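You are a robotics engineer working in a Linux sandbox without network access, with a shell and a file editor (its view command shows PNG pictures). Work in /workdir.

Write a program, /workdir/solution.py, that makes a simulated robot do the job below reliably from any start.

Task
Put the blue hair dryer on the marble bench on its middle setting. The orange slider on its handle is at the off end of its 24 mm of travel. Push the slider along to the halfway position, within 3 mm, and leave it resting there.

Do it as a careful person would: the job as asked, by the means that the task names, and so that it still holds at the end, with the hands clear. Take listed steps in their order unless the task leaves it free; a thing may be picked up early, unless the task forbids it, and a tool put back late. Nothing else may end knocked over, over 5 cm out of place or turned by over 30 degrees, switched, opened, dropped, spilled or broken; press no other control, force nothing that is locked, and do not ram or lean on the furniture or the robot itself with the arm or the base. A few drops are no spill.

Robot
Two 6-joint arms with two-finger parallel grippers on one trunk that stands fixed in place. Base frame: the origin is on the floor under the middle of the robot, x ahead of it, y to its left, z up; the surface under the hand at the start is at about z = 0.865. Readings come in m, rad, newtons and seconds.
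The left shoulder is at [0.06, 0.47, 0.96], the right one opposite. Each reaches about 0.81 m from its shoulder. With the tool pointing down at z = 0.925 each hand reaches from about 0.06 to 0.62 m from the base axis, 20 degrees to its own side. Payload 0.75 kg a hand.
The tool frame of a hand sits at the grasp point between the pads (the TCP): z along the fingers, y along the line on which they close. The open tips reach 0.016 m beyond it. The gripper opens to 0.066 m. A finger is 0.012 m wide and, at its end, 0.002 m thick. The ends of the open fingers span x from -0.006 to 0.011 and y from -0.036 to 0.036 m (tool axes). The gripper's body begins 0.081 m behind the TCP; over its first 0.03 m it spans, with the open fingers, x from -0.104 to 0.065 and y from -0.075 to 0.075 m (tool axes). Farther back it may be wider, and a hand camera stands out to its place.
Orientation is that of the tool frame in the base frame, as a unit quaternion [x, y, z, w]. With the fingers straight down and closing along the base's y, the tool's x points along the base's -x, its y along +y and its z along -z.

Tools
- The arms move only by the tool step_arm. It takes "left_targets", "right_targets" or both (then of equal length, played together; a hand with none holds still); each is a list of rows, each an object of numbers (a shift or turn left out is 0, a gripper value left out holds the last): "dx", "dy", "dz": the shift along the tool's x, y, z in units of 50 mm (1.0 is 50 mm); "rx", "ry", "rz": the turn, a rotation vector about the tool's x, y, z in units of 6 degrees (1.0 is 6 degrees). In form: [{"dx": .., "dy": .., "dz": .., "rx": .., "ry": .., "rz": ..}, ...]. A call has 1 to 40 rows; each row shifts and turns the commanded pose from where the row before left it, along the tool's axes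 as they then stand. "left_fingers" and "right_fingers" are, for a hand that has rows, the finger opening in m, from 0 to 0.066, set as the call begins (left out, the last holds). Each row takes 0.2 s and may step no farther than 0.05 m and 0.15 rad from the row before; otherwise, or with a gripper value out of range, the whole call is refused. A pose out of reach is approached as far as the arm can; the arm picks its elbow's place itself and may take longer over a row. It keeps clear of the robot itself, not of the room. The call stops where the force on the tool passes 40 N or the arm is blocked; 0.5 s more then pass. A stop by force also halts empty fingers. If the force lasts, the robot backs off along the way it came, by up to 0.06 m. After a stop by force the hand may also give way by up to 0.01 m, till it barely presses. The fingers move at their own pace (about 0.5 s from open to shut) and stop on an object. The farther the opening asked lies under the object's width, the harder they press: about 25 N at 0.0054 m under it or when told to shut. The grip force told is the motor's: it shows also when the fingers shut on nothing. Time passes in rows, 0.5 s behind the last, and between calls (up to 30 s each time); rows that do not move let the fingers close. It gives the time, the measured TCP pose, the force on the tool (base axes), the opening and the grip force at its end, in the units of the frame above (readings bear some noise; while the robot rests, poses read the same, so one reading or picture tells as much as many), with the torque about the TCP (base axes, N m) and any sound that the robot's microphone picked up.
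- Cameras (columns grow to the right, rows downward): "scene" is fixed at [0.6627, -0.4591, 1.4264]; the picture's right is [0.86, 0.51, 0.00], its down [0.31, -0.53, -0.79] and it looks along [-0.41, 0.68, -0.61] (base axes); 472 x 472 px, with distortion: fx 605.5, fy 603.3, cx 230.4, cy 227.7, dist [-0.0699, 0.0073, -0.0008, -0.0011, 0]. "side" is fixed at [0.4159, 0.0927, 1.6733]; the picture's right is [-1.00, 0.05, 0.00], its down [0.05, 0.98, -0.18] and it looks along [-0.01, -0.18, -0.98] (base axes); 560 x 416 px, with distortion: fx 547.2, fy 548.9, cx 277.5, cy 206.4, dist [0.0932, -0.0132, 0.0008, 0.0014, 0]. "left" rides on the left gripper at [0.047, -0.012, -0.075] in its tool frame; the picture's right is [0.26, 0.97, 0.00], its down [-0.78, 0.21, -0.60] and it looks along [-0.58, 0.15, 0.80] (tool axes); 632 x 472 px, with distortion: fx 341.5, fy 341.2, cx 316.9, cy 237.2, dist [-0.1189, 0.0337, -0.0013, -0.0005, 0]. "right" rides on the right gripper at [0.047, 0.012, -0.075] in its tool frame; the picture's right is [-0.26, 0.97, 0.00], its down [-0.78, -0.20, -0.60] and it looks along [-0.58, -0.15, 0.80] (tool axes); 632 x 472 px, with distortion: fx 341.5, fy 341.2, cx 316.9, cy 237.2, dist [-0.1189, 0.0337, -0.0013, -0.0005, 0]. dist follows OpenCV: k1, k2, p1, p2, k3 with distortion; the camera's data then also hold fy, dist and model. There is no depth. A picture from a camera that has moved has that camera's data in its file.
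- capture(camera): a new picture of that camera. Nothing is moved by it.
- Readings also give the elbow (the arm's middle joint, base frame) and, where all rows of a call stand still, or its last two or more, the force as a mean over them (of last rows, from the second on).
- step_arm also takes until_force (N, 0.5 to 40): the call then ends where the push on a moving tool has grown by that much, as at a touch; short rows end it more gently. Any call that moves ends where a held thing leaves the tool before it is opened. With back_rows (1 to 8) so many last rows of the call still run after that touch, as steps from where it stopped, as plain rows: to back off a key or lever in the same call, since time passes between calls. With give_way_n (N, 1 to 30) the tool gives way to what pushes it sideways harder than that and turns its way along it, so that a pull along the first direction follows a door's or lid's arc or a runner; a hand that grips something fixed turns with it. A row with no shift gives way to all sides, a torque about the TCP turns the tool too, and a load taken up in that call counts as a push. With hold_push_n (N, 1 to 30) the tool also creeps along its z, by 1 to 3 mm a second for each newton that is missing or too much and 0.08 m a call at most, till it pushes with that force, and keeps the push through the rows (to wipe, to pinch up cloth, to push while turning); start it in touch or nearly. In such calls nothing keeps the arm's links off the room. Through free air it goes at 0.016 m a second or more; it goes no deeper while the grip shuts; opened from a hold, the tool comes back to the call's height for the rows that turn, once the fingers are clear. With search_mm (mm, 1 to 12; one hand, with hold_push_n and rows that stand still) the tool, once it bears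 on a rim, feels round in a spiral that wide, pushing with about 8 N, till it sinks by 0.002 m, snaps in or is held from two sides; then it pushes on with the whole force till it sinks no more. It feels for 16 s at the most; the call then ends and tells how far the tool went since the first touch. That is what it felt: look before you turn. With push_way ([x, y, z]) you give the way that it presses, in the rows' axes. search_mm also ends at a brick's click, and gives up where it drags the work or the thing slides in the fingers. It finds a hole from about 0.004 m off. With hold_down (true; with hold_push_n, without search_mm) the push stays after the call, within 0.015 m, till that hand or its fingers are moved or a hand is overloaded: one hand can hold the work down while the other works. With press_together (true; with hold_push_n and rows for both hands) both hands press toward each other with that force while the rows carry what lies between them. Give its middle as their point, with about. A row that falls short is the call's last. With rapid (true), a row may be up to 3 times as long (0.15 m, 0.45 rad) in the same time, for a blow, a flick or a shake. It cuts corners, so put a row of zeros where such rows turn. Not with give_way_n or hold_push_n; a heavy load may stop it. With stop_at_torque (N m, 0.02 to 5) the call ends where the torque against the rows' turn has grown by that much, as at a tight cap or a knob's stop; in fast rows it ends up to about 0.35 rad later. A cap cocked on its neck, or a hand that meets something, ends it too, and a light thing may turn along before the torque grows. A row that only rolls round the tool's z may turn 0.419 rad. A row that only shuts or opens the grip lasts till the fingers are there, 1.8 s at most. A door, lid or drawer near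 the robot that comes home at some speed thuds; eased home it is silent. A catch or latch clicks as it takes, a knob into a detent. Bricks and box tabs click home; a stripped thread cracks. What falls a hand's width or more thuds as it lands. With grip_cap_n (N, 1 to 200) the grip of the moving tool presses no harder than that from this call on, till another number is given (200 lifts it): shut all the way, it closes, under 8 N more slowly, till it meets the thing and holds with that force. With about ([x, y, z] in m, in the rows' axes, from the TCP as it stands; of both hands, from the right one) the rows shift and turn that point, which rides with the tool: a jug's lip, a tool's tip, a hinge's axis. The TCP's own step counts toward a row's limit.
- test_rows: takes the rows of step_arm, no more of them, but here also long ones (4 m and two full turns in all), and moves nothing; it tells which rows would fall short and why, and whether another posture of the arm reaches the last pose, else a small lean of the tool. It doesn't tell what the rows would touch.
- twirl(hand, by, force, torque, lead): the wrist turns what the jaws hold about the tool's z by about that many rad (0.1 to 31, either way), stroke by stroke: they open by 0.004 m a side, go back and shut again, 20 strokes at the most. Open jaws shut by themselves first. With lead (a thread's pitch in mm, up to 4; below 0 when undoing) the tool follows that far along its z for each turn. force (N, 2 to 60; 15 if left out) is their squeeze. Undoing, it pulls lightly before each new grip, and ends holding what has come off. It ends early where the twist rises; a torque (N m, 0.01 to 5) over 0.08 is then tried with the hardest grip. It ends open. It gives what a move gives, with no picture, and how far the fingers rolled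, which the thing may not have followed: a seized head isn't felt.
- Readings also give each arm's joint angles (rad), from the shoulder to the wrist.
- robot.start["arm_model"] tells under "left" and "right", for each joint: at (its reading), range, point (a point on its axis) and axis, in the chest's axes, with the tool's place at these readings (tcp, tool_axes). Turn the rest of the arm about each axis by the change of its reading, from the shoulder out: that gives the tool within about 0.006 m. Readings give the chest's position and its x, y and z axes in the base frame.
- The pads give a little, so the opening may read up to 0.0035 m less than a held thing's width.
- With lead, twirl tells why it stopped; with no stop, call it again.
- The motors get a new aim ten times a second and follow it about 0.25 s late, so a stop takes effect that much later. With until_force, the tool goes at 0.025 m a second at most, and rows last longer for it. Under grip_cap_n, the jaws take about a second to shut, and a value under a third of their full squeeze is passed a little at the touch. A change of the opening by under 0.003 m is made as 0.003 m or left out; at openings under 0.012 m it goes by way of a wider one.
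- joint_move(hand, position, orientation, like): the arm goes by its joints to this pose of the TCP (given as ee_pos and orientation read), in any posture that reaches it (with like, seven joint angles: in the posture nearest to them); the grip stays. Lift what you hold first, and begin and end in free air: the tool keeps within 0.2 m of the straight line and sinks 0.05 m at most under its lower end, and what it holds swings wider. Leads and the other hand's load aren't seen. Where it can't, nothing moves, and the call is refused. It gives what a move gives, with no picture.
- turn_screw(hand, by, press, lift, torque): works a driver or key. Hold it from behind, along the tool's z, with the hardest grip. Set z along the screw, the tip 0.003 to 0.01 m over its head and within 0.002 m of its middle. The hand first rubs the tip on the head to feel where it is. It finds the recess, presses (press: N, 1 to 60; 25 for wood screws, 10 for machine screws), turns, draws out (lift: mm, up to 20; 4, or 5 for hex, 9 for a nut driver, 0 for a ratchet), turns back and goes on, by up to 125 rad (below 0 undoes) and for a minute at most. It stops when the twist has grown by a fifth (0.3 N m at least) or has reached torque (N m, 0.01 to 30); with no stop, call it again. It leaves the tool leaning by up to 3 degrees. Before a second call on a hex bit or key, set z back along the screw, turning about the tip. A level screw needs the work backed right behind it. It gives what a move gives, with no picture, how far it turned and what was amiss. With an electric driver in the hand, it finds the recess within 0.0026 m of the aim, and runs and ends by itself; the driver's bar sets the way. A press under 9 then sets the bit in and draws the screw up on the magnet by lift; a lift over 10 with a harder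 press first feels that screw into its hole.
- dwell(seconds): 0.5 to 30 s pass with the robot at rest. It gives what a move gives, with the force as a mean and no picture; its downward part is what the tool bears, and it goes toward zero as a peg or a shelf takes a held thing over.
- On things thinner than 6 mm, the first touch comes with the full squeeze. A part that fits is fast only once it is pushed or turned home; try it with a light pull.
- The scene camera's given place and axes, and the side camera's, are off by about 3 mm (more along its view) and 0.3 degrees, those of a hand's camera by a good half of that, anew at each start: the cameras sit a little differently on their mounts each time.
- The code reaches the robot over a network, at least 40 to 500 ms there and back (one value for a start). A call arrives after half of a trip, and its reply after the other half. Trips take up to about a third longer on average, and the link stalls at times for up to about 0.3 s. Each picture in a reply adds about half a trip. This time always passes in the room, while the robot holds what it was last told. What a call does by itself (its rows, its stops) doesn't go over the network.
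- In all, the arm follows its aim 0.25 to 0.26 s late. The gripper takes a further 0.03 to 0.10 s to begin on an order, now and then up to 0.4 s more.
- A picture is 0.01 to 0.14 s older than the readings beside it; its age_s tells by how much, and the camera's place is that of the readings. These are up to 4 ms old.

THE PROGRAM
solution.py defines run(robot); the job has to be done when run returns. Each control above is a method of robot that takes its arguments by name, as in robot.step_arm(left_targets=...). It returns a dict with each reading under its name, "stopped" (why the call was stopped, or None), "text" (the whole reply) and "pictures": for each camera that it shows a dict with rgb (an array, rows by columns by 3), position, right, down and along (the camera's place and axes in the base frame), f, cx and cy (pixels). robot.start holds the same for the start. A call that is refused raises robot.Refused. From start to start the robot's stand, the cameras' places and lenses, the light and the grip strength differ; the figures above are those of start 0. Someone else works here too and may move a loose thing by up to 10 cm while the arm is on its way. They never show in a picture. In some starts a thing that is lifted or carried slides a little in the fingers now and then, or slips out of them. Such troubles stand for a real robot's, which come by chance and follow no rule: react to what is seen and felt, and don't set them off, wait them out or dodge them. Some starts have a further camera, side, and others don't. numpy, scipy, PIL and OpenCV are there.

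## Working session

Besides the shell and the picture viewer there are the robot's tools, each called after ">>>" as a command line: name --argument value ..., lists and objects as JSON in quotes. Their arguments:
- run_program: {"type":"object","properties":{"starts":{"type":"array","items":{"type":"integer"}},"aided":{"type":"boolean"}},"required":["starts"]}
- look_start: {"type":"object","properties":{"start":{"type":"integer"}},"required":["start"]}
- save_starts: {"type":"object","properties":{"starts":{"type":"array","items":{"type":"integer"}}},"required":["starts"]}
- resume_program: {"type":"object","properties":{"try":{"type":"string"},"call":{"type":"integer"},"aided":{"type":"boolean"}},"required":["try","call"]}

Start 0 reads:
time_s: 0.0
left_ee_pos: [0.3368, 0.1099, 1.0326]
left_orientation: [0.0, 1.0, 0.005, -0.004]
left_ft_force: [0.3, 0.4, -0.9]
left_torque: [0.02, 0.03, 0.01]
left_grip_width: 0.0661
left_gripper_force: 0.1
left_joint angles: [0.915, 0.342, 0.0, 1.197, 0.002, 1.614, 0.913]
left_elbow: [0.155, 0.346, 1.223]
right_ee_pos: [0.3217, -0.1476, 1.0333]
right_orientation: [-0.001, 1.0, -0.004, -0.004]
right_ft_force: [0.5, -0.3, 0.2]
right_torque: [-0.04, 0.01, 0.02]
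right_grip_width: 0.0661
right_gripper_force: 0.1
right_joint angles: [0.888, 0.197, 0.0, 1.405, 0.002, 1.55, 0.885]
right_elbow: [0.1338, -0.3792, 1.242]
chest position: [0.0, 0.0, 0.9602]
chest axes: [[1.0, 0.0, 0.0], [0.0, 1.0, 0.0], [0.0, 0.0, 1.0]]
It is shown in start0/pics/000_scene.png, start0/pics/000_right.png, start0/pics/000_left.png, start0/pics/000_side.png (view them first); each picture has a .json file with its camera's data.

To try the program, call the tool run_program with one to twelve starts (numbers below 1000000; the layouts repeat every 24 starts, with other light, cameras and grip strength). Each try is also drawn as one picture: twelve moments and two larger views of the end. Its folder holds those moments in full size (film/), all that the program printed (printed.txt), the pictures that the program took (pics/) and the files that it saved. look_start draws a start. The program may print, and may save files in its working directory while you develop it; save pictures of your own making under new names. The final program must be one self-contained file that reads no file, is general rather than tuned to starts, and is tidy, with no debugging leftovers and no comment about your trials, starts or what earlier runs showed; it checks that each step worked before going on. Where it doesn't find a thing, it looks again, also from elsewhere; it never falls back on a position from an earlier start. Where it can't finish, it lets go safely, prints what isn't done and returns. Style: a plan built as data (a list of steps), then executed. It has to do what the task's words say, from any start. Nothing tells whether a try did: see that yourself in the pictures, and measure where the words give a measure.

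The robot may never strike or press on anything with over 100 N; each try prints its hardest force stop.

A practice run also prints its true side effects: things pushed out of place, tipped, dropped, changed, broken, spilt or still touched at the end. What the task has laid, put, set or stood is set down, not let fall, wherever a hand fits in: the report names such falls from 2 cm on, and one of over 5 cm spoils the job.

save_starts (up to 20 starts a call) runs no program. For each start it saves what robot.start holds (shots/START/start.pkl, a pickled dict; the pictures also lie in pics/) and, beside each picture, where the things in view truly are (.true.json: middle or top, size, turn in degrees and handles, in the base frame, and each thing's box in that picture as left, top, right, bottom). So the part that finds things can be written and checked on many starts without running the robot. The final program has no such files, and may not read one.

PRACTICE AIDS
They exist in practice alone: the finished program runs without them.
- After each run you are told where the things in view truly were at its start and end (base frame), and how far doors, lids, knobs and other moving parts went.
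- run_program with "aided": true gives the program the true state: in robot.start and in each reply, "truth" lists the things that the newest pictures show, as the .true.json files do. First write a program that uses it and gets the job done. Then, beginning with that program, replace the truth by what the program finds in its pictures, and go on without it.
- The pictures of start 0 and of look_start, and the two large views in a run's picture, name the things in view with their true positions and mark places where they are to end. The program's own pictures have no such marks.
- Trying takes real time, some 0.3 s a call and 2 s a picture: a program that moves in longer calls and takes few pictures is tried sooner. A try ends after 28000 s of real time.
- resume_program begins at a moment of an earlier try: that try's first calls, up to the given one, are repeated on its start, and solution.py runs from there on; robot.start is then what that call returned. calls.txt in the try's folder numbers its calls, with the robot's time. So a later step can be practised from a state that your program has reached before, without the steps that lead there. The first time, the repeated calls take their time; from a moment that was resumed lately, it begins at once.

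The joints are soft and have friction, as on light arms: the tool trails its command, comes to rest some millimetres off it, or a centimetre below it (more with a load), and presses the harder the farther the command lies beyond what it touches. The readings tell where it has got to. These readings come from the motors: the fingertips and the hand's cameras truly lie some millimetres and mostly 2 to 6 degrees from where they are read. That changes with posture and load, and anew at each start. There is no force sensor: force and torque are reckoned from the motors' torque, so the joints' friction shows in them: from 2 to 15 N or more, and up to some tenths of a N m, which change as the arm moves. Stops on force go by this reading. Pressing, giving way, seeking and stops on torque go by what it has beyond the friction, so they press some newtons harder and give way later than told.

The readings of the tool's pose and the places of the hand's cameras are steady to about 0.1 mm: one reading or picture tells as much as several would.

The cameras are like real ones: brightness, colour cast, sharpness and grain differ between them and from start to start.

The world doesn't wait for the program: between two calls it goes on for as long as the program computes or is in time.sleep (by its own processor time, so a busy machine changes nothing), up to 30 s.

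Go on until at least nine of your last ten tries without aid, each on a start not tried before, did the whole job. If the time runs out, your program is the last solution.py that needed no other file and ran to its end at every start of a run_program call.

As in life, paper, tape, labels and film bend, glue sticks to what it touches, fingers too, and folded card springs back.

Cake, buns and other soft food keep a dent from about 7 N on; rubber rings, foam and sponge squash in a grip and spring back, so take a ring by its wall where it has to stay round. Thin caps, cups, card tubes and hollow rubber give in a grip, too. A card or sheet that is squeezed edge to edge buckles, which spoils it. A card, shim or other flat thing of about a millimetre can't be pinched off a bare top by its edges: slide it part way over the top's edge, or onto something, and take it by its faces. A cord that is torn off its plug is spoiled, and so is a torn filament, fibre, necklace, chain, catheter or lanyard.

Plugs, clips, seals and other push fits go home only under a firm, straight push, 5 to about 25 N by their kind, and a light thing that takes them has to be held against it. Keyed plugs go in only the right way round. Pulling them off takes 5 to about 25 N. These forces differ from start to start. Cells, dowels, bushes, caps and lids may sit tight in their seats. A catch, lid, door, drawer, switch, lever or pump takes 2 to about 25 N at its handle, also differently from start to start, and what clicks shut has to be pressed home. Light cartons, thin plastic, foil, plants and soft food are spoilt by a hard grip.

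```bash
cd /workdir; ls -laR . | head -50; cat start0/pics/*.json
```

```text
.:
total 16
drwxr-xr-x  4 agent agent 4096 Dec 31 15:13 .
drwxr-xr-x 22 root  root  4096 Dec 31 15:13 ..
drwxr-xr-x  2 agent agent 4096 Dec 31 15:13 pics
drwxr-xr-x  3 agent agent 4096 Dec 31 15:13 start0

./pics:
total 8
drwxr-xr-x 2 agent agent 4096 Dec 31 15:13 .
drwxr-xr-x 4 agent agent 4096 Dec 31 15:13 ..

./start0:
total 12
drwxr-xr-x 3 agent agent 4096 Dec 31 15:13 .
drwxr-xr-x 4 agent agent 4096 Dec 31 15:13 ..
drwxr-xr-x 2 agent agent 4096 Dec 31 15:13 pics

./start0/pics:
total 1300
drwxr-xr-x 2 agent agent   4096 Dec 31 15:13 .
drwxr-xr-x 3 agent agent   4096 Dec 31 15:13 ..
-rw-r--r-- 1 agent agent    274 Jan  1  1970 000_left.json
-rw-r--r-- 1 agent agent 350943 Jan  1  1970 000_left.png
-rw-r--r-- 1 agent agent    281 Jan  1  1970 000_right.json
-rw-r--r-- 1 agent agent 335285 Jan  1  1970 000_right.png
-rw-r--r-- 1 agent agent    278 Jan  1  1970 000_scene.json
-rw-r--r-- 1 agent agent 319194 Jan  1  1970 000_scene.png
-rw-r--r-- 1 agent agent    276 Jan  1  1970 000_side.json
-rw-r--r-- 1 agent agent 295945 Jan  1  1970 000_side.png
{"position": [0.291, 0.097, 1.1082], "right": [-0.255, 0.9669, 0.0097], "down": [0.7803, 0.1999, 0.5925], "along": [0.571, 0.1587, -0.8055], "f": 341.5, "cx": 316.9, "cy": 237.2, "fy": 341.2, "dist": [-0.1189, 0.0337, -0.0013, -0.0005, 0], "model": "radial", "age_s": 0.055}{"position": [0.2754, -0.1351, 1.1092], "right": [0.2542, 0.9671, -0.0089], "down": [0.7807, -0.1997, 0.5922], "along": [0.5709, -0.1575, -0.8058], "f": 341.5, "cx": 316.9, "cy": 237.2, "fy": 341.2, "dist": [-0.1189, 0.0337, -0.0013, -0.0005, 0], "model": "radial", "age_s": 0.045}{"position": [0.6627, -0.4591, 1.4264], "right": [0.8587, 0.5125, 0.0], "down": [0.3139, -0.5259, -0.7905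], "along": [-0.4051, 0.6788, -0.6124], "f": 605.5, "cx": 230.4, "cy": 227.7, "fy": 603.3, "dist": [-0.0699, 0.0073, -0.0008, -0.0011, 0], "model": "radial", "age_s": 0.043}{"position": [0.4159, 0.0927, 1.6733], "right": [-0.9987, 0.0505, 0.0], "down": [0.0496, 0.9816, -0.1844], "along": [-0.0093, -0.1841, -0.9829], "f": 547.2, "cx": 277.5, "cy": 206.4, "fy": 548.9, "dist": [0.0932, -0.0132, 0.0008, 0.0014, 0], "model": "radial", "age_s": 0.038}
```

View /workdir/start0/pics/000_scene.png

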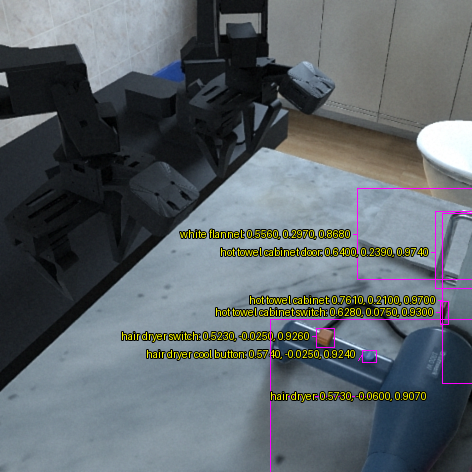

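View /workdir/start0/pics/000_right.png

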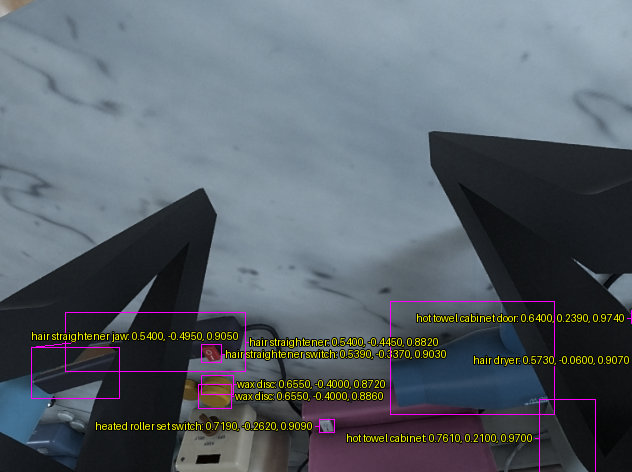

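View /workdir/start0/pics/000_left.png

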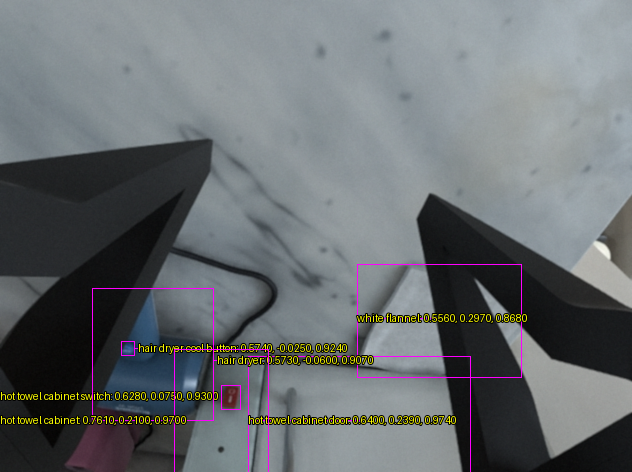

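View /workdir/start0/pics/000_side.png

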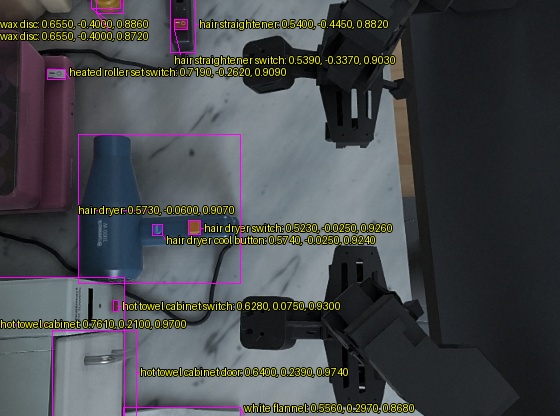

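>>> save_starts --starts '[0,1,2,3,4,5,6,7,8,9,10,11,12,13,14,15,16,17,18,19]'

```text
shots/0: start.pkl, pics/000_scene.true.json, pics/000_right.true.json, pics/000_left.true.json, pics/000_side.true.json
shots/1: start.pkl, pics/000_scene.true.json, pics/000_right.true.json, pics/000_left.true.json, pics/000_side.true.json
shots/2: start.pkl, pics/000_scene.true.json, pics/000_right.true.json, pics/000_left.true.json, pics/000_side.true.json
shots/3: start.pkl, pics/000_scene.true.json, pics/000_right.true.json, pics/000_left.true.json, pics/000_side.true.json
shots/4: start.pkl, pics/000_scene.true.json, pics/000_right.true.json, pics/000_left.true.json, pics/000_side.true.json
shots/5: start.pkl, pics/000_scene.true.json, pics/000_right.true.json, pics/000_left.true.json, pics/000_side.true.json
shots/6: start.pkl, pics/000_scene.true.json, pics/000_right.true.json, pics/000_left.true.json, pics/000_side.true.json
shots/7: start.pkl, pics/000_scene.true.json, pics/000_right.true.json, pics/000_left.true.json, pics/000_side.true.json
shots/8: start.pkl, pics/000_scene.true.json, pics/000_right.true.json, pics/000_left.true.json, pics/000_side.true.json
shots/9: start.pkl, pics/000_scene.true.json, pics/000_right.true.json, pics/000_left.true.json, pics/000_side.true.json
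shots/10: start.pkl, pics/000_scene.true.json, pics/000_right.true.json, pics/000_left.true.json, pics/000_side.true.json
shots/11: start.pkl, pics/000_scene.true.json, pics/000_right.true.json, pics/000_left.true.json, pics/000_side.true.json
shots/12: start.pkl, pics/000_scene.true.json, pics/000_right.true.json, pics/000_left.true.json, pics/000_side.true.json
shots/13: start.pkl, pics/000_scene.true.json, pics/000_right.true.json, pics/000_left.true.json, pics/000_side.true.json
shots/14: start.pkl, pics/000_scene.true.json, pics/000_right.true.json, pics/000_left.true.json, pics/000_side.true.json
shots/15: start.pkl, pics/000_scene.true.json, pics/000_right.true.json, pics/000_left.true.json, pics/000_side.true.json
shots/16: start.pkl, pics/000_scene.true.json, pics/000_right.true.json, pics/000_left.true.json, pics/000_side.true.json
shots/17: start.pkl, pics/000_scene.true.json, pics/000_right.true.json, pics/000_left.true.json, pics/000_side.true.json
shots/18: start.pkl, pics/000_scene.true.json, pics/000_right.true.json, pics/000_left.true.json, pics/000_side.true.json
shots/19: start.pkl, pics/000_scene.true.json, pics/000_right.true.json, pics/000_left.true.json, pics/000_side.true.json
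```

```bash
cd /workdir; ls -R shots | head -40; nproc; free -g; python3 -c "import cv2,scipy,numpy;print(cv2.__version__,scipy.__version__,numpy.__version__)"; pip list 2>/dev/null
```

```text
shots:
0
1
10
11
12
13
14
15
16
17
18
19
2
3
4
5
6
7
8
9

shots/0:
pics
start.pkl

shots/0/pics:
000_left.json
000_left.png
000_left.true.json
000_right.json
000_right.png
000_right.true.json
000_scene.json
000_scene.png
000_scene.true.json
000_side.json
000_side.png
000_side.true.json

2
               total        used        free      shared  buff/cache   available
Mem:               3           0           3           0           0           3
Swap:              0           0           0
4.12.0 1.16.1 2.3.5
```

>>> save_starts --starts '[20,21,22,23,24,25,26,27,28,29,30,31,32,33,34,35,36,37,38,39]'

```text
shots/20: start.pkl, pics/000_scene.true.json, pics/000_right.true.json, pics/000_left.true.json, pics/000_side.true.json
shots/21: start.pkl, pics/000_scene.true.json, pics/000_right.true.json, pics/000_left.true.json, pics/000_side.true.json
shots/22: start.pkl, pics/000_scene.true.json, pics/000_right.true.json, pics/000_left.true.json, pics/000_side.true.json
shots/23: start.pkl, pics/000_scene.true.json, pics/000_right.true.json, pics/000_left.true.json, pics/000_side.true.json
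shots/24: start.pkl, pics/000_scene.true.json, pics/000_right.true.json, pics/000_left.true.json, pics/000_side.true.json
shots/25: start.pkl, pics/000_scene.true.json, pics/000_right.true.json, pics/000_left.true.json, pics/000_side.true.json
shots/26: start.pkl, pics/000_scene.true.json, pics/000_right.true.json, pics/000_left.true.json, pics/000_side.true.json
shots/27: start.pkl, pics/000_scene.true.json, pics/000_right.true.json, pics/000_left.true.json, pics/000_side.true.json
shots/28: start.pkl, pics/000_scene.true.json, pics/000_right.true.json, pics/000_left.true.json, pics/000_side.true.json
shots/29: start.pkl, pics/000_scene.true.json, pics/000_right.true.json, pics/000_left.true.json, pics/000_side.true.json
shots/30: start.pkl, pics/000_scene.true.json, pics/000_right.true.json, pics/000_left.true.json, pics/000_side.true.json
shots/31: start.pkl, pics/000_scene.true.json, pics/000_right.true.json, pics/000_left.true.json, pics/000_side.true.json
shots/32: start.pkl, pics/000_scene.true.json, pics/000_right.true.json, pics/000_left.true.json, pics/000_side.true.json
shots/33: start.pkl, pics/000_scene.true.json, pics/000_right.true.json, pics/000_left.true.json, pics/000_side.true.json
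shots/34: start.pkl, pics/000_scene.true.json, pics/000_right.true.json, pics/000_left.true.json, pics/000_side.true.json
shots/35: start.pkl, pics/000_scene.true.json, pics/000_right.true.json, pics/000_left.true.json, pics/000_side.true.json
shots/36: start.pkl, pics/000_scene.true.json, pics/000_right.true.json, pics/000_left.true.json, pics/000_side.true.json
shots/37: start.pkl, pics/000_scene.true.json, pics/000_right.true.json, pics/000_left.true.json, pics/000_side.true.json
shots/38: start.pkl, pics/000_scene.true.json, pics/000_right.true.json, pics/000_left.true.json, pics/000_side.true.json
shots/39: start.pkl, pics/000_scene.true.json, pics/000_right.true.json, pics/000_left.true.json, pics/000_side.true.json
```

```bash
cd /workdir; cat shots/0/pics/000_scene.true.json; echo; python3 -c "
import pickle
d=pickle.load(open('shots/0/start.pkl','rb'))
for k,v in d.items():
    if k=='pictures':
        for c,p in v.items(): print(c,{a:(b if a!='rgb' else b.shape) for a,b in p.items()})
    else: print(k,repr(v))
"
```

```text
{"time_s": 0.0, "things": [{"name": "hair dryer switch", "centre": [0.523, -0.025, 0.926], "handles": [[0.523, -0.025, 0.928]], "moves": "slides", "axis": [1.0, 0.0, 0.0], "now": 0.0, "shut_open": [0.0, 0.024], "box": [316, 328, 334, 347]}, {"name": "hair dryer cool button", "centre": [0.574, -0.025, 0.924], "handles": [[0.574, -0.025, 0.926]], "moves": "slides", "axis": [0.0, 0.0, -1.0], "now": -0.0, "shut_open": [0.0, 0.003], "box": [362, 350, 376, 362]}, {"name": "hot towel cabinet switch", "centre": [0.628, 0.075, 0.93], "handles": [[0.625, 0.075, 0.93]], "moves": "turns", "axis": [0.0, 1.0, 0.0], "pivot": [0.631, 0.075, 0.93], "now": -0.0, "shut_open": [0.0, 18.0], "box": [440, 301, 448, 324]}, {"name": "hair straightener switch", "centre":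 [0.539, -0.337, 0.903], "handles": [[0.54, -0.337, 0.906]], "moves": "turns", "axis": [0.0, 1.0, 0.0], "pivot": [0.54, -0.337, 0.9], "now": -0.0, "shut_open": [0.0, 18.0]}, {"name": "white flannel", "centre": [0.556, 0.297, 0.868], "corners": [[0.635, 0.373, 0.869], [0.478, 0.381, 0.868], [0.473, 0.224, 0.869], [0.63, 0.217, 0.87]], "top_z": 0.871, "own_corners": [[0.478, 0.381, 0.868], [0.473, 0.224, 0.869], [0.63, 0.217, 0.87], [0.635, 0.373, 0.869]], "lies_open": 1.0, "box": [357, 188, 475, 279]}, {"name": "hot towel cabinet door", "centre": [0.64, 0.239, 0.974], "handles": [[0.604, 0.135, 0.975]], "moves": "turns", "axis": [0.0, 0.0, -1.0], "pivot": [0.634, 0.373, 0.865], "now": 0.0, "shut_open": [0.0, 105.0], "box": [435, 211, 480, 288]}, {"name": "hair dryer", "centre": [0.573, -0.06, 0.907], "size": [0.2, 0.218, 0.084], "yaw": -90.0, "tilt": 0, "foot_top_z": [0.865, 0.949], "box": [270, 319, 478, 477]}, {"name": "hair straightener", "centre": [0.54, -0.445, 0.882], "size": [0.27, 0.032, 0.034], "yaw": -90.0, "tilt": 0, "foot_top_z": [0.865, 0.899]}, {"name": "hair straightener jaw", "centre": [0.54, -0.495, 0.905], "handles": [[0.54, -0.49, 0.911]], "moves": "turns", "axis": [1.0, 0.0, 0.0], "pivot": [0.54, -0.412, 0.883], "now": -0.0, "shut_open": [0.0, 10.0]}, {"name": "heated roller set switch", "centre": [0.719, -0.262, 0.909], "handles": [[0.72, -0.262, 0.912]], "moves": "turns", "axis": [0.0, 1.0, 0.0], "pivot": [0.72, -0.262, 0.906], "now": -0.0, "shut_open": [0.0, 18.0]}, {"name": "wax disc", "centre": [0.655, -0.4, 0.886], "size": [0.042, 0.042, 0.014], "yaw": -90.0, "tilt": 0, "foot_top_z": [0.879, 0.893]}, {"name": "hot towel cabinet", "centre": [0.761, 0.21, 0.97], "size": [0.33, 0.258, 0.21], "yaw": -90.0, "tilt": 0, "foot_top_z": [0.865, 1.075], "box":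 [442, 213, 480, 383]}, {"name": "wax disc", "centre": [0.655, -0.4, 0.872], "size": [0.042, 0.042, 0.014], "yaw": -90.0, "tilt": 0, "foot_top_z": [0.865, 0.879]}]}
stopped None
text 'time_s: 0.0\nleft_ee_pos: [0.3368, 0.1099, 1.0326]\nleft_orientation: [0.0, 1.0, 0.005, -0.004]\nleft_ft_force: [0.3, 0.4, -0.9]\nleft_torque: [0.02, 0.03, 0.01]\nleft_grip_width: 0.0661\nleft_gripper_force: 0.1\nleft_joint angles: [0.915, 0.342, 0.0, 1.197, 0.002, 1.614, 0.913]\nleft_elbow: [0.155, 0.346, 1.223]\nright_ee_pos: [0.3217, -0.1476, 1.0333]\nright_orientation: [-0.001, 1.0, -0.004, -0.004]\nright_ft_force: [0.5, -0.3, 0.2]\nright_torque: [-0.04, 0.01, 0.02]\nright_grip_width: 0.0661\nright_gripper_force: 0.1\nright_joint angles: [0.888, 0.197, 0.0, 1.405, 0.002, 1.55, 0.885]\nright_elbow: [0.1338, -0.3792, 1.242]\nchest position: [0.0, 0.0, 0.9602]\nchest axes: [[1.0, 0.0, 0.0], [0.0, 1.0, 0.0], [0.0, 0.0, 1.0]]'
time_s 0.0
left_ee_pos [0.3368, 0.1099, 1.0326]
left_orientation [0.0, 1.0, 0.005, -0.004]
left_ft_force [0.3, 0.4, -0.9]
left_torque [0.02, 0.03, 0.01]
left_grip_width 0.0661
left_gripper_force 0.1
left_joint angles [0.915, 0.342, 0.0, 1.197, 0.002, 1.614, 0.913]
left_elbow [0.155, 0.346, 1.223]
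right_ee_pos [0.3217, -0.1476, 1.0333]
right_orientation [-0.001, 1.0, -0.004, -0.004]
right_ft_force [0.5, -0.3, 0.2]
right_torque [-0.04, 0.01, 0.02]
right_grip_width 0.0661
right_gripper_force 0.1
right_joint angles [0.888, 0.197, 0.0, 1.405, 0.002, 1.55, 0.885]
right_elbow [0.1338, -0.3792, 1.242]
chest position [0.0, 0.0, 0.9602]
chest axes [[1.0, 0.0, 0.0], [0.0, 1.0, 0.0], [0.0, 0.0, 1.0]]
scene {'position': array([ 0.6627, -0.4591,  1.4264]), 'right': array([0.8587, 0.5125, 0.    ]), 'down': array([ 0.3139, -0.5259, -0.7905]), 'along': array([-0.4051,  0.6788, -0.6124]), 'f': 605.5, 'cx': 230.4, 'cy': 227.7, 'fy': 603.3, 'dist': array([-0.0699,  0.0073, -0.0008, -0.0011,  0.    ]), 'model': 'radial', 'age_s': 0.043, 'rgb': (472, 472, 3)}
right {'position': array([ 0.2754, -0.1351,  1.1092]), 'right': array([ 0.2542,  0.9671, -0.0089]), 'down': array([ 0.7807, -0.1997,  0.5922]), 'along': array([ 0.5709, -0.1575, -0.8058]), 'f': 341.5, 'cx': 316.9, 'cy': 237.2, 'fy': 341.2, 'dist': array([-0.1189,  0.0337, -0.0013, -0.0005,  0.    ]), 'model': 'radial', 'age_s': 0.045, 'rgb': (472, 632, 3)}
left {'position': array([0.291 , 0.097 , 1.1082]), 'right': array([-0.255 ,  0.9669,  0.0097]), 'down': array([0.7803, 0.1999, 0.5925]), 'along': array([ 0.571 ,  0.1587, -0.8055]), 'f': 341.5, 'cx': 316.9, 'cy': 237.2, 'fy': 341.2, 'dist': array([-0.1189,  0.0337, -0.0013, -0.0005,  0.    ]), 'model': 'radial', 'age_s': 0.055, 'rgb': (472, 632, 3)}
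side {'position': array([0.4159, 0.0927, 1.6733]), 'right': array([-0.9987,  0.0505,  0.    ]), 'down': array([ 0.0496,  0.9816, -0.1844]), 'along': array([-0.0093, -0.1841, -0.9829]), 'f': 547.2, 'cx': 277.5, 'cy': 206.4, 'fy': 548.9, 'dist': array([ 0.0932, -0.0132,  0.0008,  0.0014,  0.    ]), 'model': 'radial', 'age_s': 0.038, 'rgb': (416, 560, 3)}
arm_model {'left': {'at': [0.91473, 0.34139, 0.0, 1.19764, 0.00175, 1.61391, 0.91351], 'range': [[-3.05433, 3.05433], [-1.81514, 1.22173], [0.0, 0.0], [0.03491, 3.10669], [-3.05433, 3.05433], [-1.8326, 2.19911], [-3.05433, 3.05433]], 'point': [[0.06, 0.47, -0.048], [0.06, 0.47, 0.0], [0.06, 0.47, 0.0], [0.1555, 0.3459, 0.2628], [0.2774, 0.1875, 0.2691], [0.3384, 0.1083, 0.2723], [0.3375, 0.1092, 0.1676]], 'axis': [[0.0, 0.0, -1.0], [0.7924, 0.61, 0.0], [0.0, 0.0, 0.0], [0.7924, 0.61, 0.0], [-0.6097, 0.792, -0.0318], [0.7924, 0.6099, -0.0018], [0.0083, -0.0079, 0.9999]], 'slides': [False, False, False, False, False, False, False], 'tcp': [0.3368, 0.1099, 0.0726], 'tool_axes': [[-1.0, 0.0005, 0.0075], [0.0006, 1.0, 0.0079], [-0.0075, 0.0079, -0.9999]]}, 'right': {'at': [0.8882, 0.19775, 0.0, 1.40447, 0.00209, 1.55055, 0.88506], 'range': [[-3.05433, 3.05433], [-1.81514, 1.22173], [0.0, 0.0], [0.03491, 3.10669], [-3.05433, 3.05433], [-1.8326, 2.19911], [-3.05433, 3.05433]], 'point': [[0.06, -0.47, -0.0481], [0.06, -0.47, 0.0], [0.06, -0.47, 0.0], [0.134, -0.3789, 0.2824], [0.2601, -0.2238, 0.2761], [0.3232, -0.1463, 0.273], [0.3223, -0.147, 0.1683]], 'axis': [[0.0, 0.0, 1.0], [-0.776, 0.6308, 0.0], [0.0, 0.0, 0.0], [-0.776, 0.6308, 0.0], [0.6305, 0.7756, -0.0315], [-0.7759, 0.6308, 0.0021], [-0.0087, -0.0074, -0.9999]], 'slides': [False, False, False, False, False, False, False], 'tcp': [0.3215, -0.1477, 0.0733], 'tool_axes':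 [[-1.0, -0.0022, 0.0079], [-0.0023, 1.0, -0.0073], [-0.0079, -0.0074, -0.9999]]}}
```

```bash
cd /workdir; cat > survey.py <<'E'
import pickle,json,glob,numpy as np,cv2
for s in range(40):
    d=pickle.load(open(f'shots/{s}/start.pkl','rb'))
    T={}
    for f in glob.glob(f'shots/{s}/pics/*.true.json'):
        for t in json.load(open(f))['things']: T[t['name']]=t
    sw=T['hair dryer switch'];h=T['hair dryer'];c=T['hair dryer cool button']
    print(s,list(d['pictures']),sw['centre'],sw['axis'],sw['now'],c['centre'],h['centre'],h['size'],h['yaw'],h['foot_top_z'],d['left_ee_pos'],d['right_ee_pos'],d['chest position'])
for cam in ['scene','side']:
  for k in range(2):
    ims=[]
    for s in range(12*k,12*k+12):
        d=pickle.load(open(f'shots/{s}/start.pkl','rb'))
        im=cv2.resize(d['pictures'][cam]['rgb'],(480,400)) if cam in d['pictures'] else np.zeros((400,480,3),np.uint8)
        im=im.copy();cv2.putText(im,str(s),(5,25),0,0.8,(255,255,0),2);ims.append(im)
    cv2.imwrite(f'm_{cam}{k}.png',np.vstack([np.hstack(ims[i*4:i*4+4]) for i in range(3)])[...,::-1])
E
python3 survey.py
```

```text
0 ['scene', 'right', 'left', 'side'] [0.523, -0.025, 0.926] [1.0, 0.0, 0.0] 0.0 [0.574, -0.025, 0.924] [0.573, -0.06, 0.907] [0.2, 0.218, 0.084] -90.0 [0.865, 0.949] [0.3368, 0.1099, 1.0326] [0.3217, -0.1476, 1.0333] [0.0, 0.0, 0.9602]
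1 ['scene', 'right', 'left', 'side'] [0.523, 0.025, 0.926] [1.0, 0.0, 0.0] 0.0 [0.574, 0.025, 0.924] [0.573, -0.01, 0.907] [0.2, 0.218, 0.084] -90.0 [0.865, 0.949] [0.3261, 0.1387, 1.061] [0.3284, -0.1331, 1.0328] [-0.0, -0.0001, 0.96]
2 ['scene', 'right', 'left', 'side'] [0.573, -0.025, 0.926] [1.0, 0.0, 0.0] 0.0 [0.624, -0.025, 0.924] [0.623, -0.06, 0.907] [0.2, 0.218, 0.084] -90.0 [0.865, 0.949] [0.2807, 0.0752, 1.0793] [0.3705, -0.1938, 1.0325] [-0.0003, -0.0, 0.9601]
3 ['scene', 'right', 'left', 'side'] [0.523, -0.025, 0.926] [1.0, 0.0, 0.0] 0.0 [0.574, -0.025, 0.924] [0.573, -0.06, 0.907] [0.2, 0.218, 0.084] -90.0 [0.865, 0.949] [0.3277, 0.1338, 1.0325] [0.3691, -0.1971, 1.0329] [-0.0, -0.0001, 0.9602]
4 ['scene', 'right', 'left', 'side'] [0.523, 0.025, 0.926] [1.0, 0.0, 0.0] 0.0 [0.574, 0.025, 0.924] [0.573, -0.01, 0.907] [0.2, 0.218, 0.084] -90.0 [0.865, 0.949] [0.3101, 0.1722, 1.0597] [0.3408, -0.0963, 1.0316] [0.0002, 0.0001, 0.96]
5 ['scene', 'right', 'left', 'side'] [0.573, -0.025, 0.926] [1.0, 0.0, 0.0] 0.0 [0.624, -0.025, 0.924] [0.623, -0.06, 0.907] [0.2, 0.218, 0.084] -90.0 [0.865, 0.949] [0.2726, 0.0999, 1.0849] [0.2706, -0.1042, 1.0666] [0.0002, 0.0001, 0.9598]
6 ['scene', 'right', 'left', 'side'] [0.523, -0.025, 0.926] [1.0, 0.0, 0.0] 0.0 [0.574, -0.025, 0.924] [0.573, -0.06, 0.907] [0.2, 0.218, 0.084] -90.0 [0.865, 0.949] [0.3302, 0.129, 1.0323] [0.2605, -0.1283, 1.0898] [-0.0, 0.0001, 0.9601]
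7 ['scene', 'right', 'left', 'side'] [0.523, 0.025, 0.926] [1.0, 0.0, 0.0] 0.0 [0.574, 0.025, 0.924] [0.573, -0.01, 0.907] [0.2, 0.218, 0.084] -90.0 [0.865, 0.949] [0.3146, 0.1634, 1.0915] [0.3266, -0.1374, 1.0333] [-0.0, 0.0, 0.96]
8 ['scene', 'right', 'left', 'side'] [0.573, -0.025, 0.926] [1.0, 0.0, 0.0] 0.0 [0.624, -0.025, 0.924] [0.623, -0.06, 0.907] [0.2, 0.218, 0.084] -90.0 [0.865, 0.949] [0.3223, 0.148, 1.055] [0.2698, -0.1068, 1.0825] [-0.0001, 0.0, 0.96]
9 ['scene', 'right', 'left', 'side'] [0.523, -0.025, 0.926] [1.0, 0.0, 0.0] 0.0 [0.574, -0.025, 0.924] [0.573, -0.06, 0.907] [0.2, 0.218, 0.084] -90.0 [0.865, 0.949] [0.3209, 0.1502, 1.0333] [0.3181, -0.156, 1.0328] [0.0001, 0.0001, 0.9601]
10 ['scene', 'right', 'left', 'side'] [0.523, 0.025, 0.926] [1.0, 0.0, 0.0] 0.0 [0.574, 0.025, 0.924] [0.573, -0.01, 0.907] [0.2, 0.218, 0.084] -90.0 [0.865, 0.949] [0.3179, 0.158, 1.0664] [0.2683, -0.11, 1.0791] [-0.0002, -0.0001, 0.96]
11 ['scene', 'right', 'left', 'side'] [0.573, -0.025, 0.926] [1.0, 0.0, 0.0] 0.0 [0.624, -0.025, 0.924] [0.623, -0.06, 0.907] [0.2, 0.218, 0.084] -90.0 [0.865, 0.949] [0.2629, 0.1232, 1.1005] [0.3201, -0.152, 1.0331] [-0.0001, -0.0, 0.9601]
12 ['scene', 'right', 'left', 'side'] [0.523, -0.025, 0.926] [1.0, 0.0, 0.0] 0.0 [0.574, -0.025, 0.924] [0.573, -0.06, 0.907] [0.2, 0.218, 0.084] -90.0 [0.865, 0.949] [0.3229, 0.1453, 1.0647] [0.3312, -0.1259, 1.0335] [-0.0, -0.0001, 0.9598]
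13 ['scene', 'right', 'left', 'side'] [0.523, 0.025, 0.926] [1.0, 0.0, 0.0] 0.0 [0.574, 0.025, 0.924] [0.573, -0.01, 0.907] [0.2, 0.218, 0.084] -90.0 [0.865, 0.949] [0.3205, 0.1512, 1.0543] [0.326, -0.1387, 1.0623] [0.0001, 0.0, 0.96]
14 ['scene', 'right', 'left', 'side'] [0.573, -0.025, 0.926] [1.0, 0.0, 0.0] 0.0 [0.624, -0.025, 0.924] [0.623, -0.06, 0.907] [0.2, 0.218, 0.084] -90.0 [0.865, 0.949] [0.3201, 0.1512, 1.0332] [0.3042, -0.1814, 1.0723] [-0.0001, 0.0001, 0.9599]
15 ['scene', 'right', 'left', 'side'] [0.523, -0.025, 0.926] [1.0, 0.0, 0.0] 0.0 [0.574, -0.025, 0.924] [0.573, -0.06, 0.907] [0.2, 0.218, 0.084] -90.0 [0.865, 0.949] [0.3385, 0.1049, 1.0323] [0.3228, -0.1461, 1.0329] [-0.0, 0.0, 0.96]
16 ['scene', 'right', 'left', 'side'] [0.523, 0.025, 0.926] [1.0, 0.0, 0.0] 0.0 [0.574, 0.025, 0.924] [0.573, -0.01, 0.907] [0.2, 0.218, 0.084] -90.0 [0.865, 0.949] [0.3081, 0.1758, 1.0983] [0.3327, -0.1209, 1.0325] [-0.0001, 0.0001, 0.9601]
17 ['scene', 'right', 'left', 'side'] [0.573, -0.025, 0.926] [1.0, 0.0, 0.0] 0.0 [0.624, -0.025, 0.924] [0.623, -0.06, 0.907] [0.2, 0.218, 0.084] -90.0 [0.865, 0.949] [0.325, 0.1402, 1.0576] [0.2688, -0.1098, 1.1007] [0.0001, -0.0001, 0.96]
18 ['scene', 'right', 'left', 'side'] [0.523, -0.025, 0.926] [1.0, 0.0, 0.0] 0.0 [0.574, -0.025, 0.924] [0.573, -0.06, 0.907] [0.2, 0.218, 0.084] -90.0 [0.865, 0.949] [0.2654, 0.1178, 1.0851] [0.3578, -0.2174, 1.0542] [0.0001, -0.0, 0.9601]
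19 ['scene', 'right', 'left', 'side'] [0.523, 0.025, 0.926] [1.0, 0.0, 0.0] 0.0 [0.574, 0.025, 0.924] [0.573, -0.01, 0.907] [0.2, 0.218, 0.084] -90.0 [0.865, 0.949] [0.307, 0.1776, 1.1039] [0.3347, -0.1156, 1.0326] [-0.0, 0.0002, 0.9601]
20 ['scene', 'right', 'left', 'side'] [0.573, -0.025, 0.926] [1.0, 0.0, 0.0] 0.0 [0.624, -0.025, 0.924] [0.623, -0.06, 0.907] [0.2, 0.218, 0.084] -90.0 [0.865, 0.949] [0.2693, 0.1089, 1.0977] [0.3312, -0.1252, 1.0321] [-0.0, -0.0001, 0.9601]
21 ['scene', 'right', 'left', 'side'] [0.523, -0.025, 0.926] [1.0, 0.0, 0.0] 0.0 [0.574, -0.025, 0.924] [0.573, -0.06, 0.907] [0.2, 0.218, 0.084] -90.0 [0.865, 0.949] [0.2736, 0.0958, 1.085] [0.3039, -0.1827, 1.0716] [0.0, 0.0002, 0.9602]
22 ['scene', 'right', 'left', 'side'] [0.523, 0.025, 0.926] [1.0, 0.0, 0.0] 0.0 [0.574, 0.025, 0.924] [0.573, -0.01, 0.907] [0.2, 0.218, 0.084] -90.0 [0.865, 0.949] [0.3074, 0.1763, 1.1074] [0.2737, -0.0952, 1.0672] [-0.0, 0.0001, 0.96]
23 ['scene', 'right', 'left', 'side'] [0.573, -0.025, 0.926] [1.0, 0.0, 0.0] 0.0 [0.624, -0.025, 0.924] [0.623, -0.06, 0.907] [0.2, 0.218, 0.084] -90.0 [0.865, 0.949] [0.335, 0.1145, 1.0324] [0.3671, -0.2005, 1.0333] [0.0001, -0.0, 0.9598]
24 ['scene', 'right', 'left', 'side'] [0.523, -0.025, 0.926] [1.0, 0.0, 0.0] 0.0 [0.574, -0.025, 0.924] [0.573, -0.06, 0.907] [0.2, 0.218, 0.084] -90.0 [0.865, 0.949] [0.3422, 0.092, 1.0317] [0.3238, -0.1427, 1.0329] [0.0, 0.0002, 0.9598]
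25 ['scene', 'right', 'left', 'side'] [0.523, 0.025, 0.926] [1.0, 0.0, 0.0] 0.0 [0.574, 0.025, 0.924] [0.573, -0.01, 0.907] [0.2, 0.218, 0.084] -90.0 [0.865, 0.949] [0.3248, 0.1415, 1.0639] [0.3198, -0.1523, 1.0629] [-0.0003, -0.0001, 0.9599]
26 ['scene', 'right', 'left', 'side'] [0.573, -0.025, 0.926] [1.0, 0.0, 0.0] 0.0 [0.624, -0.025, 0.924] [0.623, -0.06, 0.907] [0.2, 0.218, 0.084] -90.0 [0.865, 0.949] [0.3298, 0.1298, 1.0327] [0.3116, -0.1687, 1.0538] [-0.0001, -0.0, 0.9601]
27 ['scene', 'right', 'left', 'side'] [0.523, -0.025, 0.926] [1.0, 0.0, 0.0] 0.0 [0.574, -0.025, 0.924] [0.573, -0.06, 0.907] [0.2, 0.218, 0.084] -90.0 [0.865, 0.949] [0.2613, 0.1257, 1.1061] [0.2718, -0.1007, 1.0743] [-0.0001, 0.0001, 0.9599]
28 ['scene', 'right', 'left', 'side'] [0.523, 0.025, 0.926] [1.0, 0.0, 0.0] 0.0 [0.574, 0.025, 0.924] [0.573, -0.01, 0.907] [0.2, 0.218, 0.084] -90.0 [0.865, 0.949] [0.3119, 0.169, 1.1173] [0.2776, -0.0858, 1.082] [-0.0001, -0.0001, 0.96]
29 ['scene', 'right', 'left', 'side'] [0.573, -0.025, 0.926] [1.0, 0.0, 0.0] 0.0 [0.624, -0.025, 0.924] [0.623, -0.06, 0.907] [0.2, 0.218, 0.084] -90.0 [0.865, 0.949] [0.2706, 0.1047, 1.0667] [0.2693, -0.108, 1.0774] [-0.0002, -0.0, 0.9602]
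30 ['scene', 'right', 'left', 'side'] [0.523, -0.025, 0.926] [1.0, 0.0, 0.0] 0.0 [0.574, -0.025, 0.924] [0.573, -0.06, 0.907] [0.2, 0.218, 0.084] -90.0 [0.865, 0.949] [0.326, 0.1383, 1.0327] [0.2709, -0.1039, 1.0975] [-0.0001, -0.0002, 0.96]
31 ['scene', 'right', 'left', 'side'] [0.523, 0.025, 0.926] [1.0, 0.0, 0.0] 0.0 [0.574, 0.025, 0.924] [0.573, -0.01, 0.907] [0.2, 0.218, 0.084] -90.0 [0.865, 0.949] [0.3115, 0.1685, 1.087] [0.3227, -0.1467, 1.0335] [-0.0001, 0.0002, 0.9602]
32 ['scene', 'right', 'left', 'side'] [0.573, -0.025, 0.926] [1.0, 0.0, 0.0] 0.0 [0.624, -0.025, 0.924] [0.623, -0.06, 0.907] [0.2, 0.218, 0.084] -90.0 [0.865, 0.949] [0.3297, 0.13, 1.0328] [0.3691, -0.1969, 1.0326] [-0.0001, -0.0001, 0.9601]
33 ['scene', 'right', 'left', 'side'] [0.523, -0.025, 0.926] [1.0, 0.0, 0.0] 0.0 [0.574, -0.025, 0.924] [0.573, -0.06, 0.907] [0.2, 0.218, 0.084] -90.0 [0.865, 0.949] [0.3411, 0.0957, 1.0324] [0.3235, -0.1434, 1.0332] [-0.0, -0.0001, 0.9599]
34 ['scene', 'right', 'left', 'side'] [0.523, 0.025, 0.926] [1.0, 0.0, 0.0] 0.0 [0.574, 0.025, 0.924] [0.573, -0.01, 0.907] [0.2, 0.218, 0.084] -90.0 [0.865, 0.949] [0.3162, 0.1611, 1.0687] [0.3401, -0.0981, 1.0323] [0.0001, -0.0001, 0.96]
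35 ['scene', 'right', 'left', 'side'] [0.573, -0.025, 0.926] [1.0, 0.0, 0.0] 0.0 [0.624, -0.025, 0.924] [0.623, -0.06, 0.907] [0.2, 0.218, 0.084] -90.0 [0.865, 0.949] [0.3419, 0.0945, 1.0315] [0.3234, -0.1446, 1.0331] [0.0001, 0.0001, 0.96]
36 ['scene', 'right', 'left', 'side'] [0.523, -0.025, 0.926] [1.0, 0.0, 0.0] 0.0 [0.574, -0.025, 0.924] [0.573, -0.06, 0.907] [0.2, 0.218, 0.084] -90.0 [0.865, 0.949] [0.275, 0.0916, 1.098] [0.3169, -0.1584, 1.0341] [-0.0, -0.0001, 0.9602]
37 ['scene', 'right', 'left', 'side'] [0.523, 0.025, 0.926] [1.0, 0.0, 0.0] 0.0 [0.574, 0.025, 0.924] [0.573, -0.01, 0.907] [0.2, 0.218, 0.084] -90.0 [0.865, 0.949] [0.3225, 0.1462, 1.0332] [0.2716, -0.1029, 1.0821] [-0.0, -0.0, 0.9598]
38 ['scene', 'right', 'left', 'side'] [0.573, -0.025, 0.926] [1.0, 0.0, 0.0] 0.0 [0.624, -0.025, 0.924] [0.623, -0.06, 0.907] [0.2, 0.218, 0.084] -90.0 [0.865, 0.949] [0.3352, 0.1136, 1.0326] [0.3654, -0.203, 1.033] [-0.0002, 0.0002, 0.96]
39 ['scene', 'right', 'left', 'side'] [0.523, -0.025, 0.926] [1.0, 0.0, 0.0] 0.0 [0.574, -0.025, 0.924] [0.573, -0.06, 0.907] [0.2, 0.218, 0.084] -90.0 [0.865, 0.949] [0.3274, 0.1365, 1.0326] [0.4038, -0.245, 1.0327] [-0.0002, -0.0, 0.9601]
```

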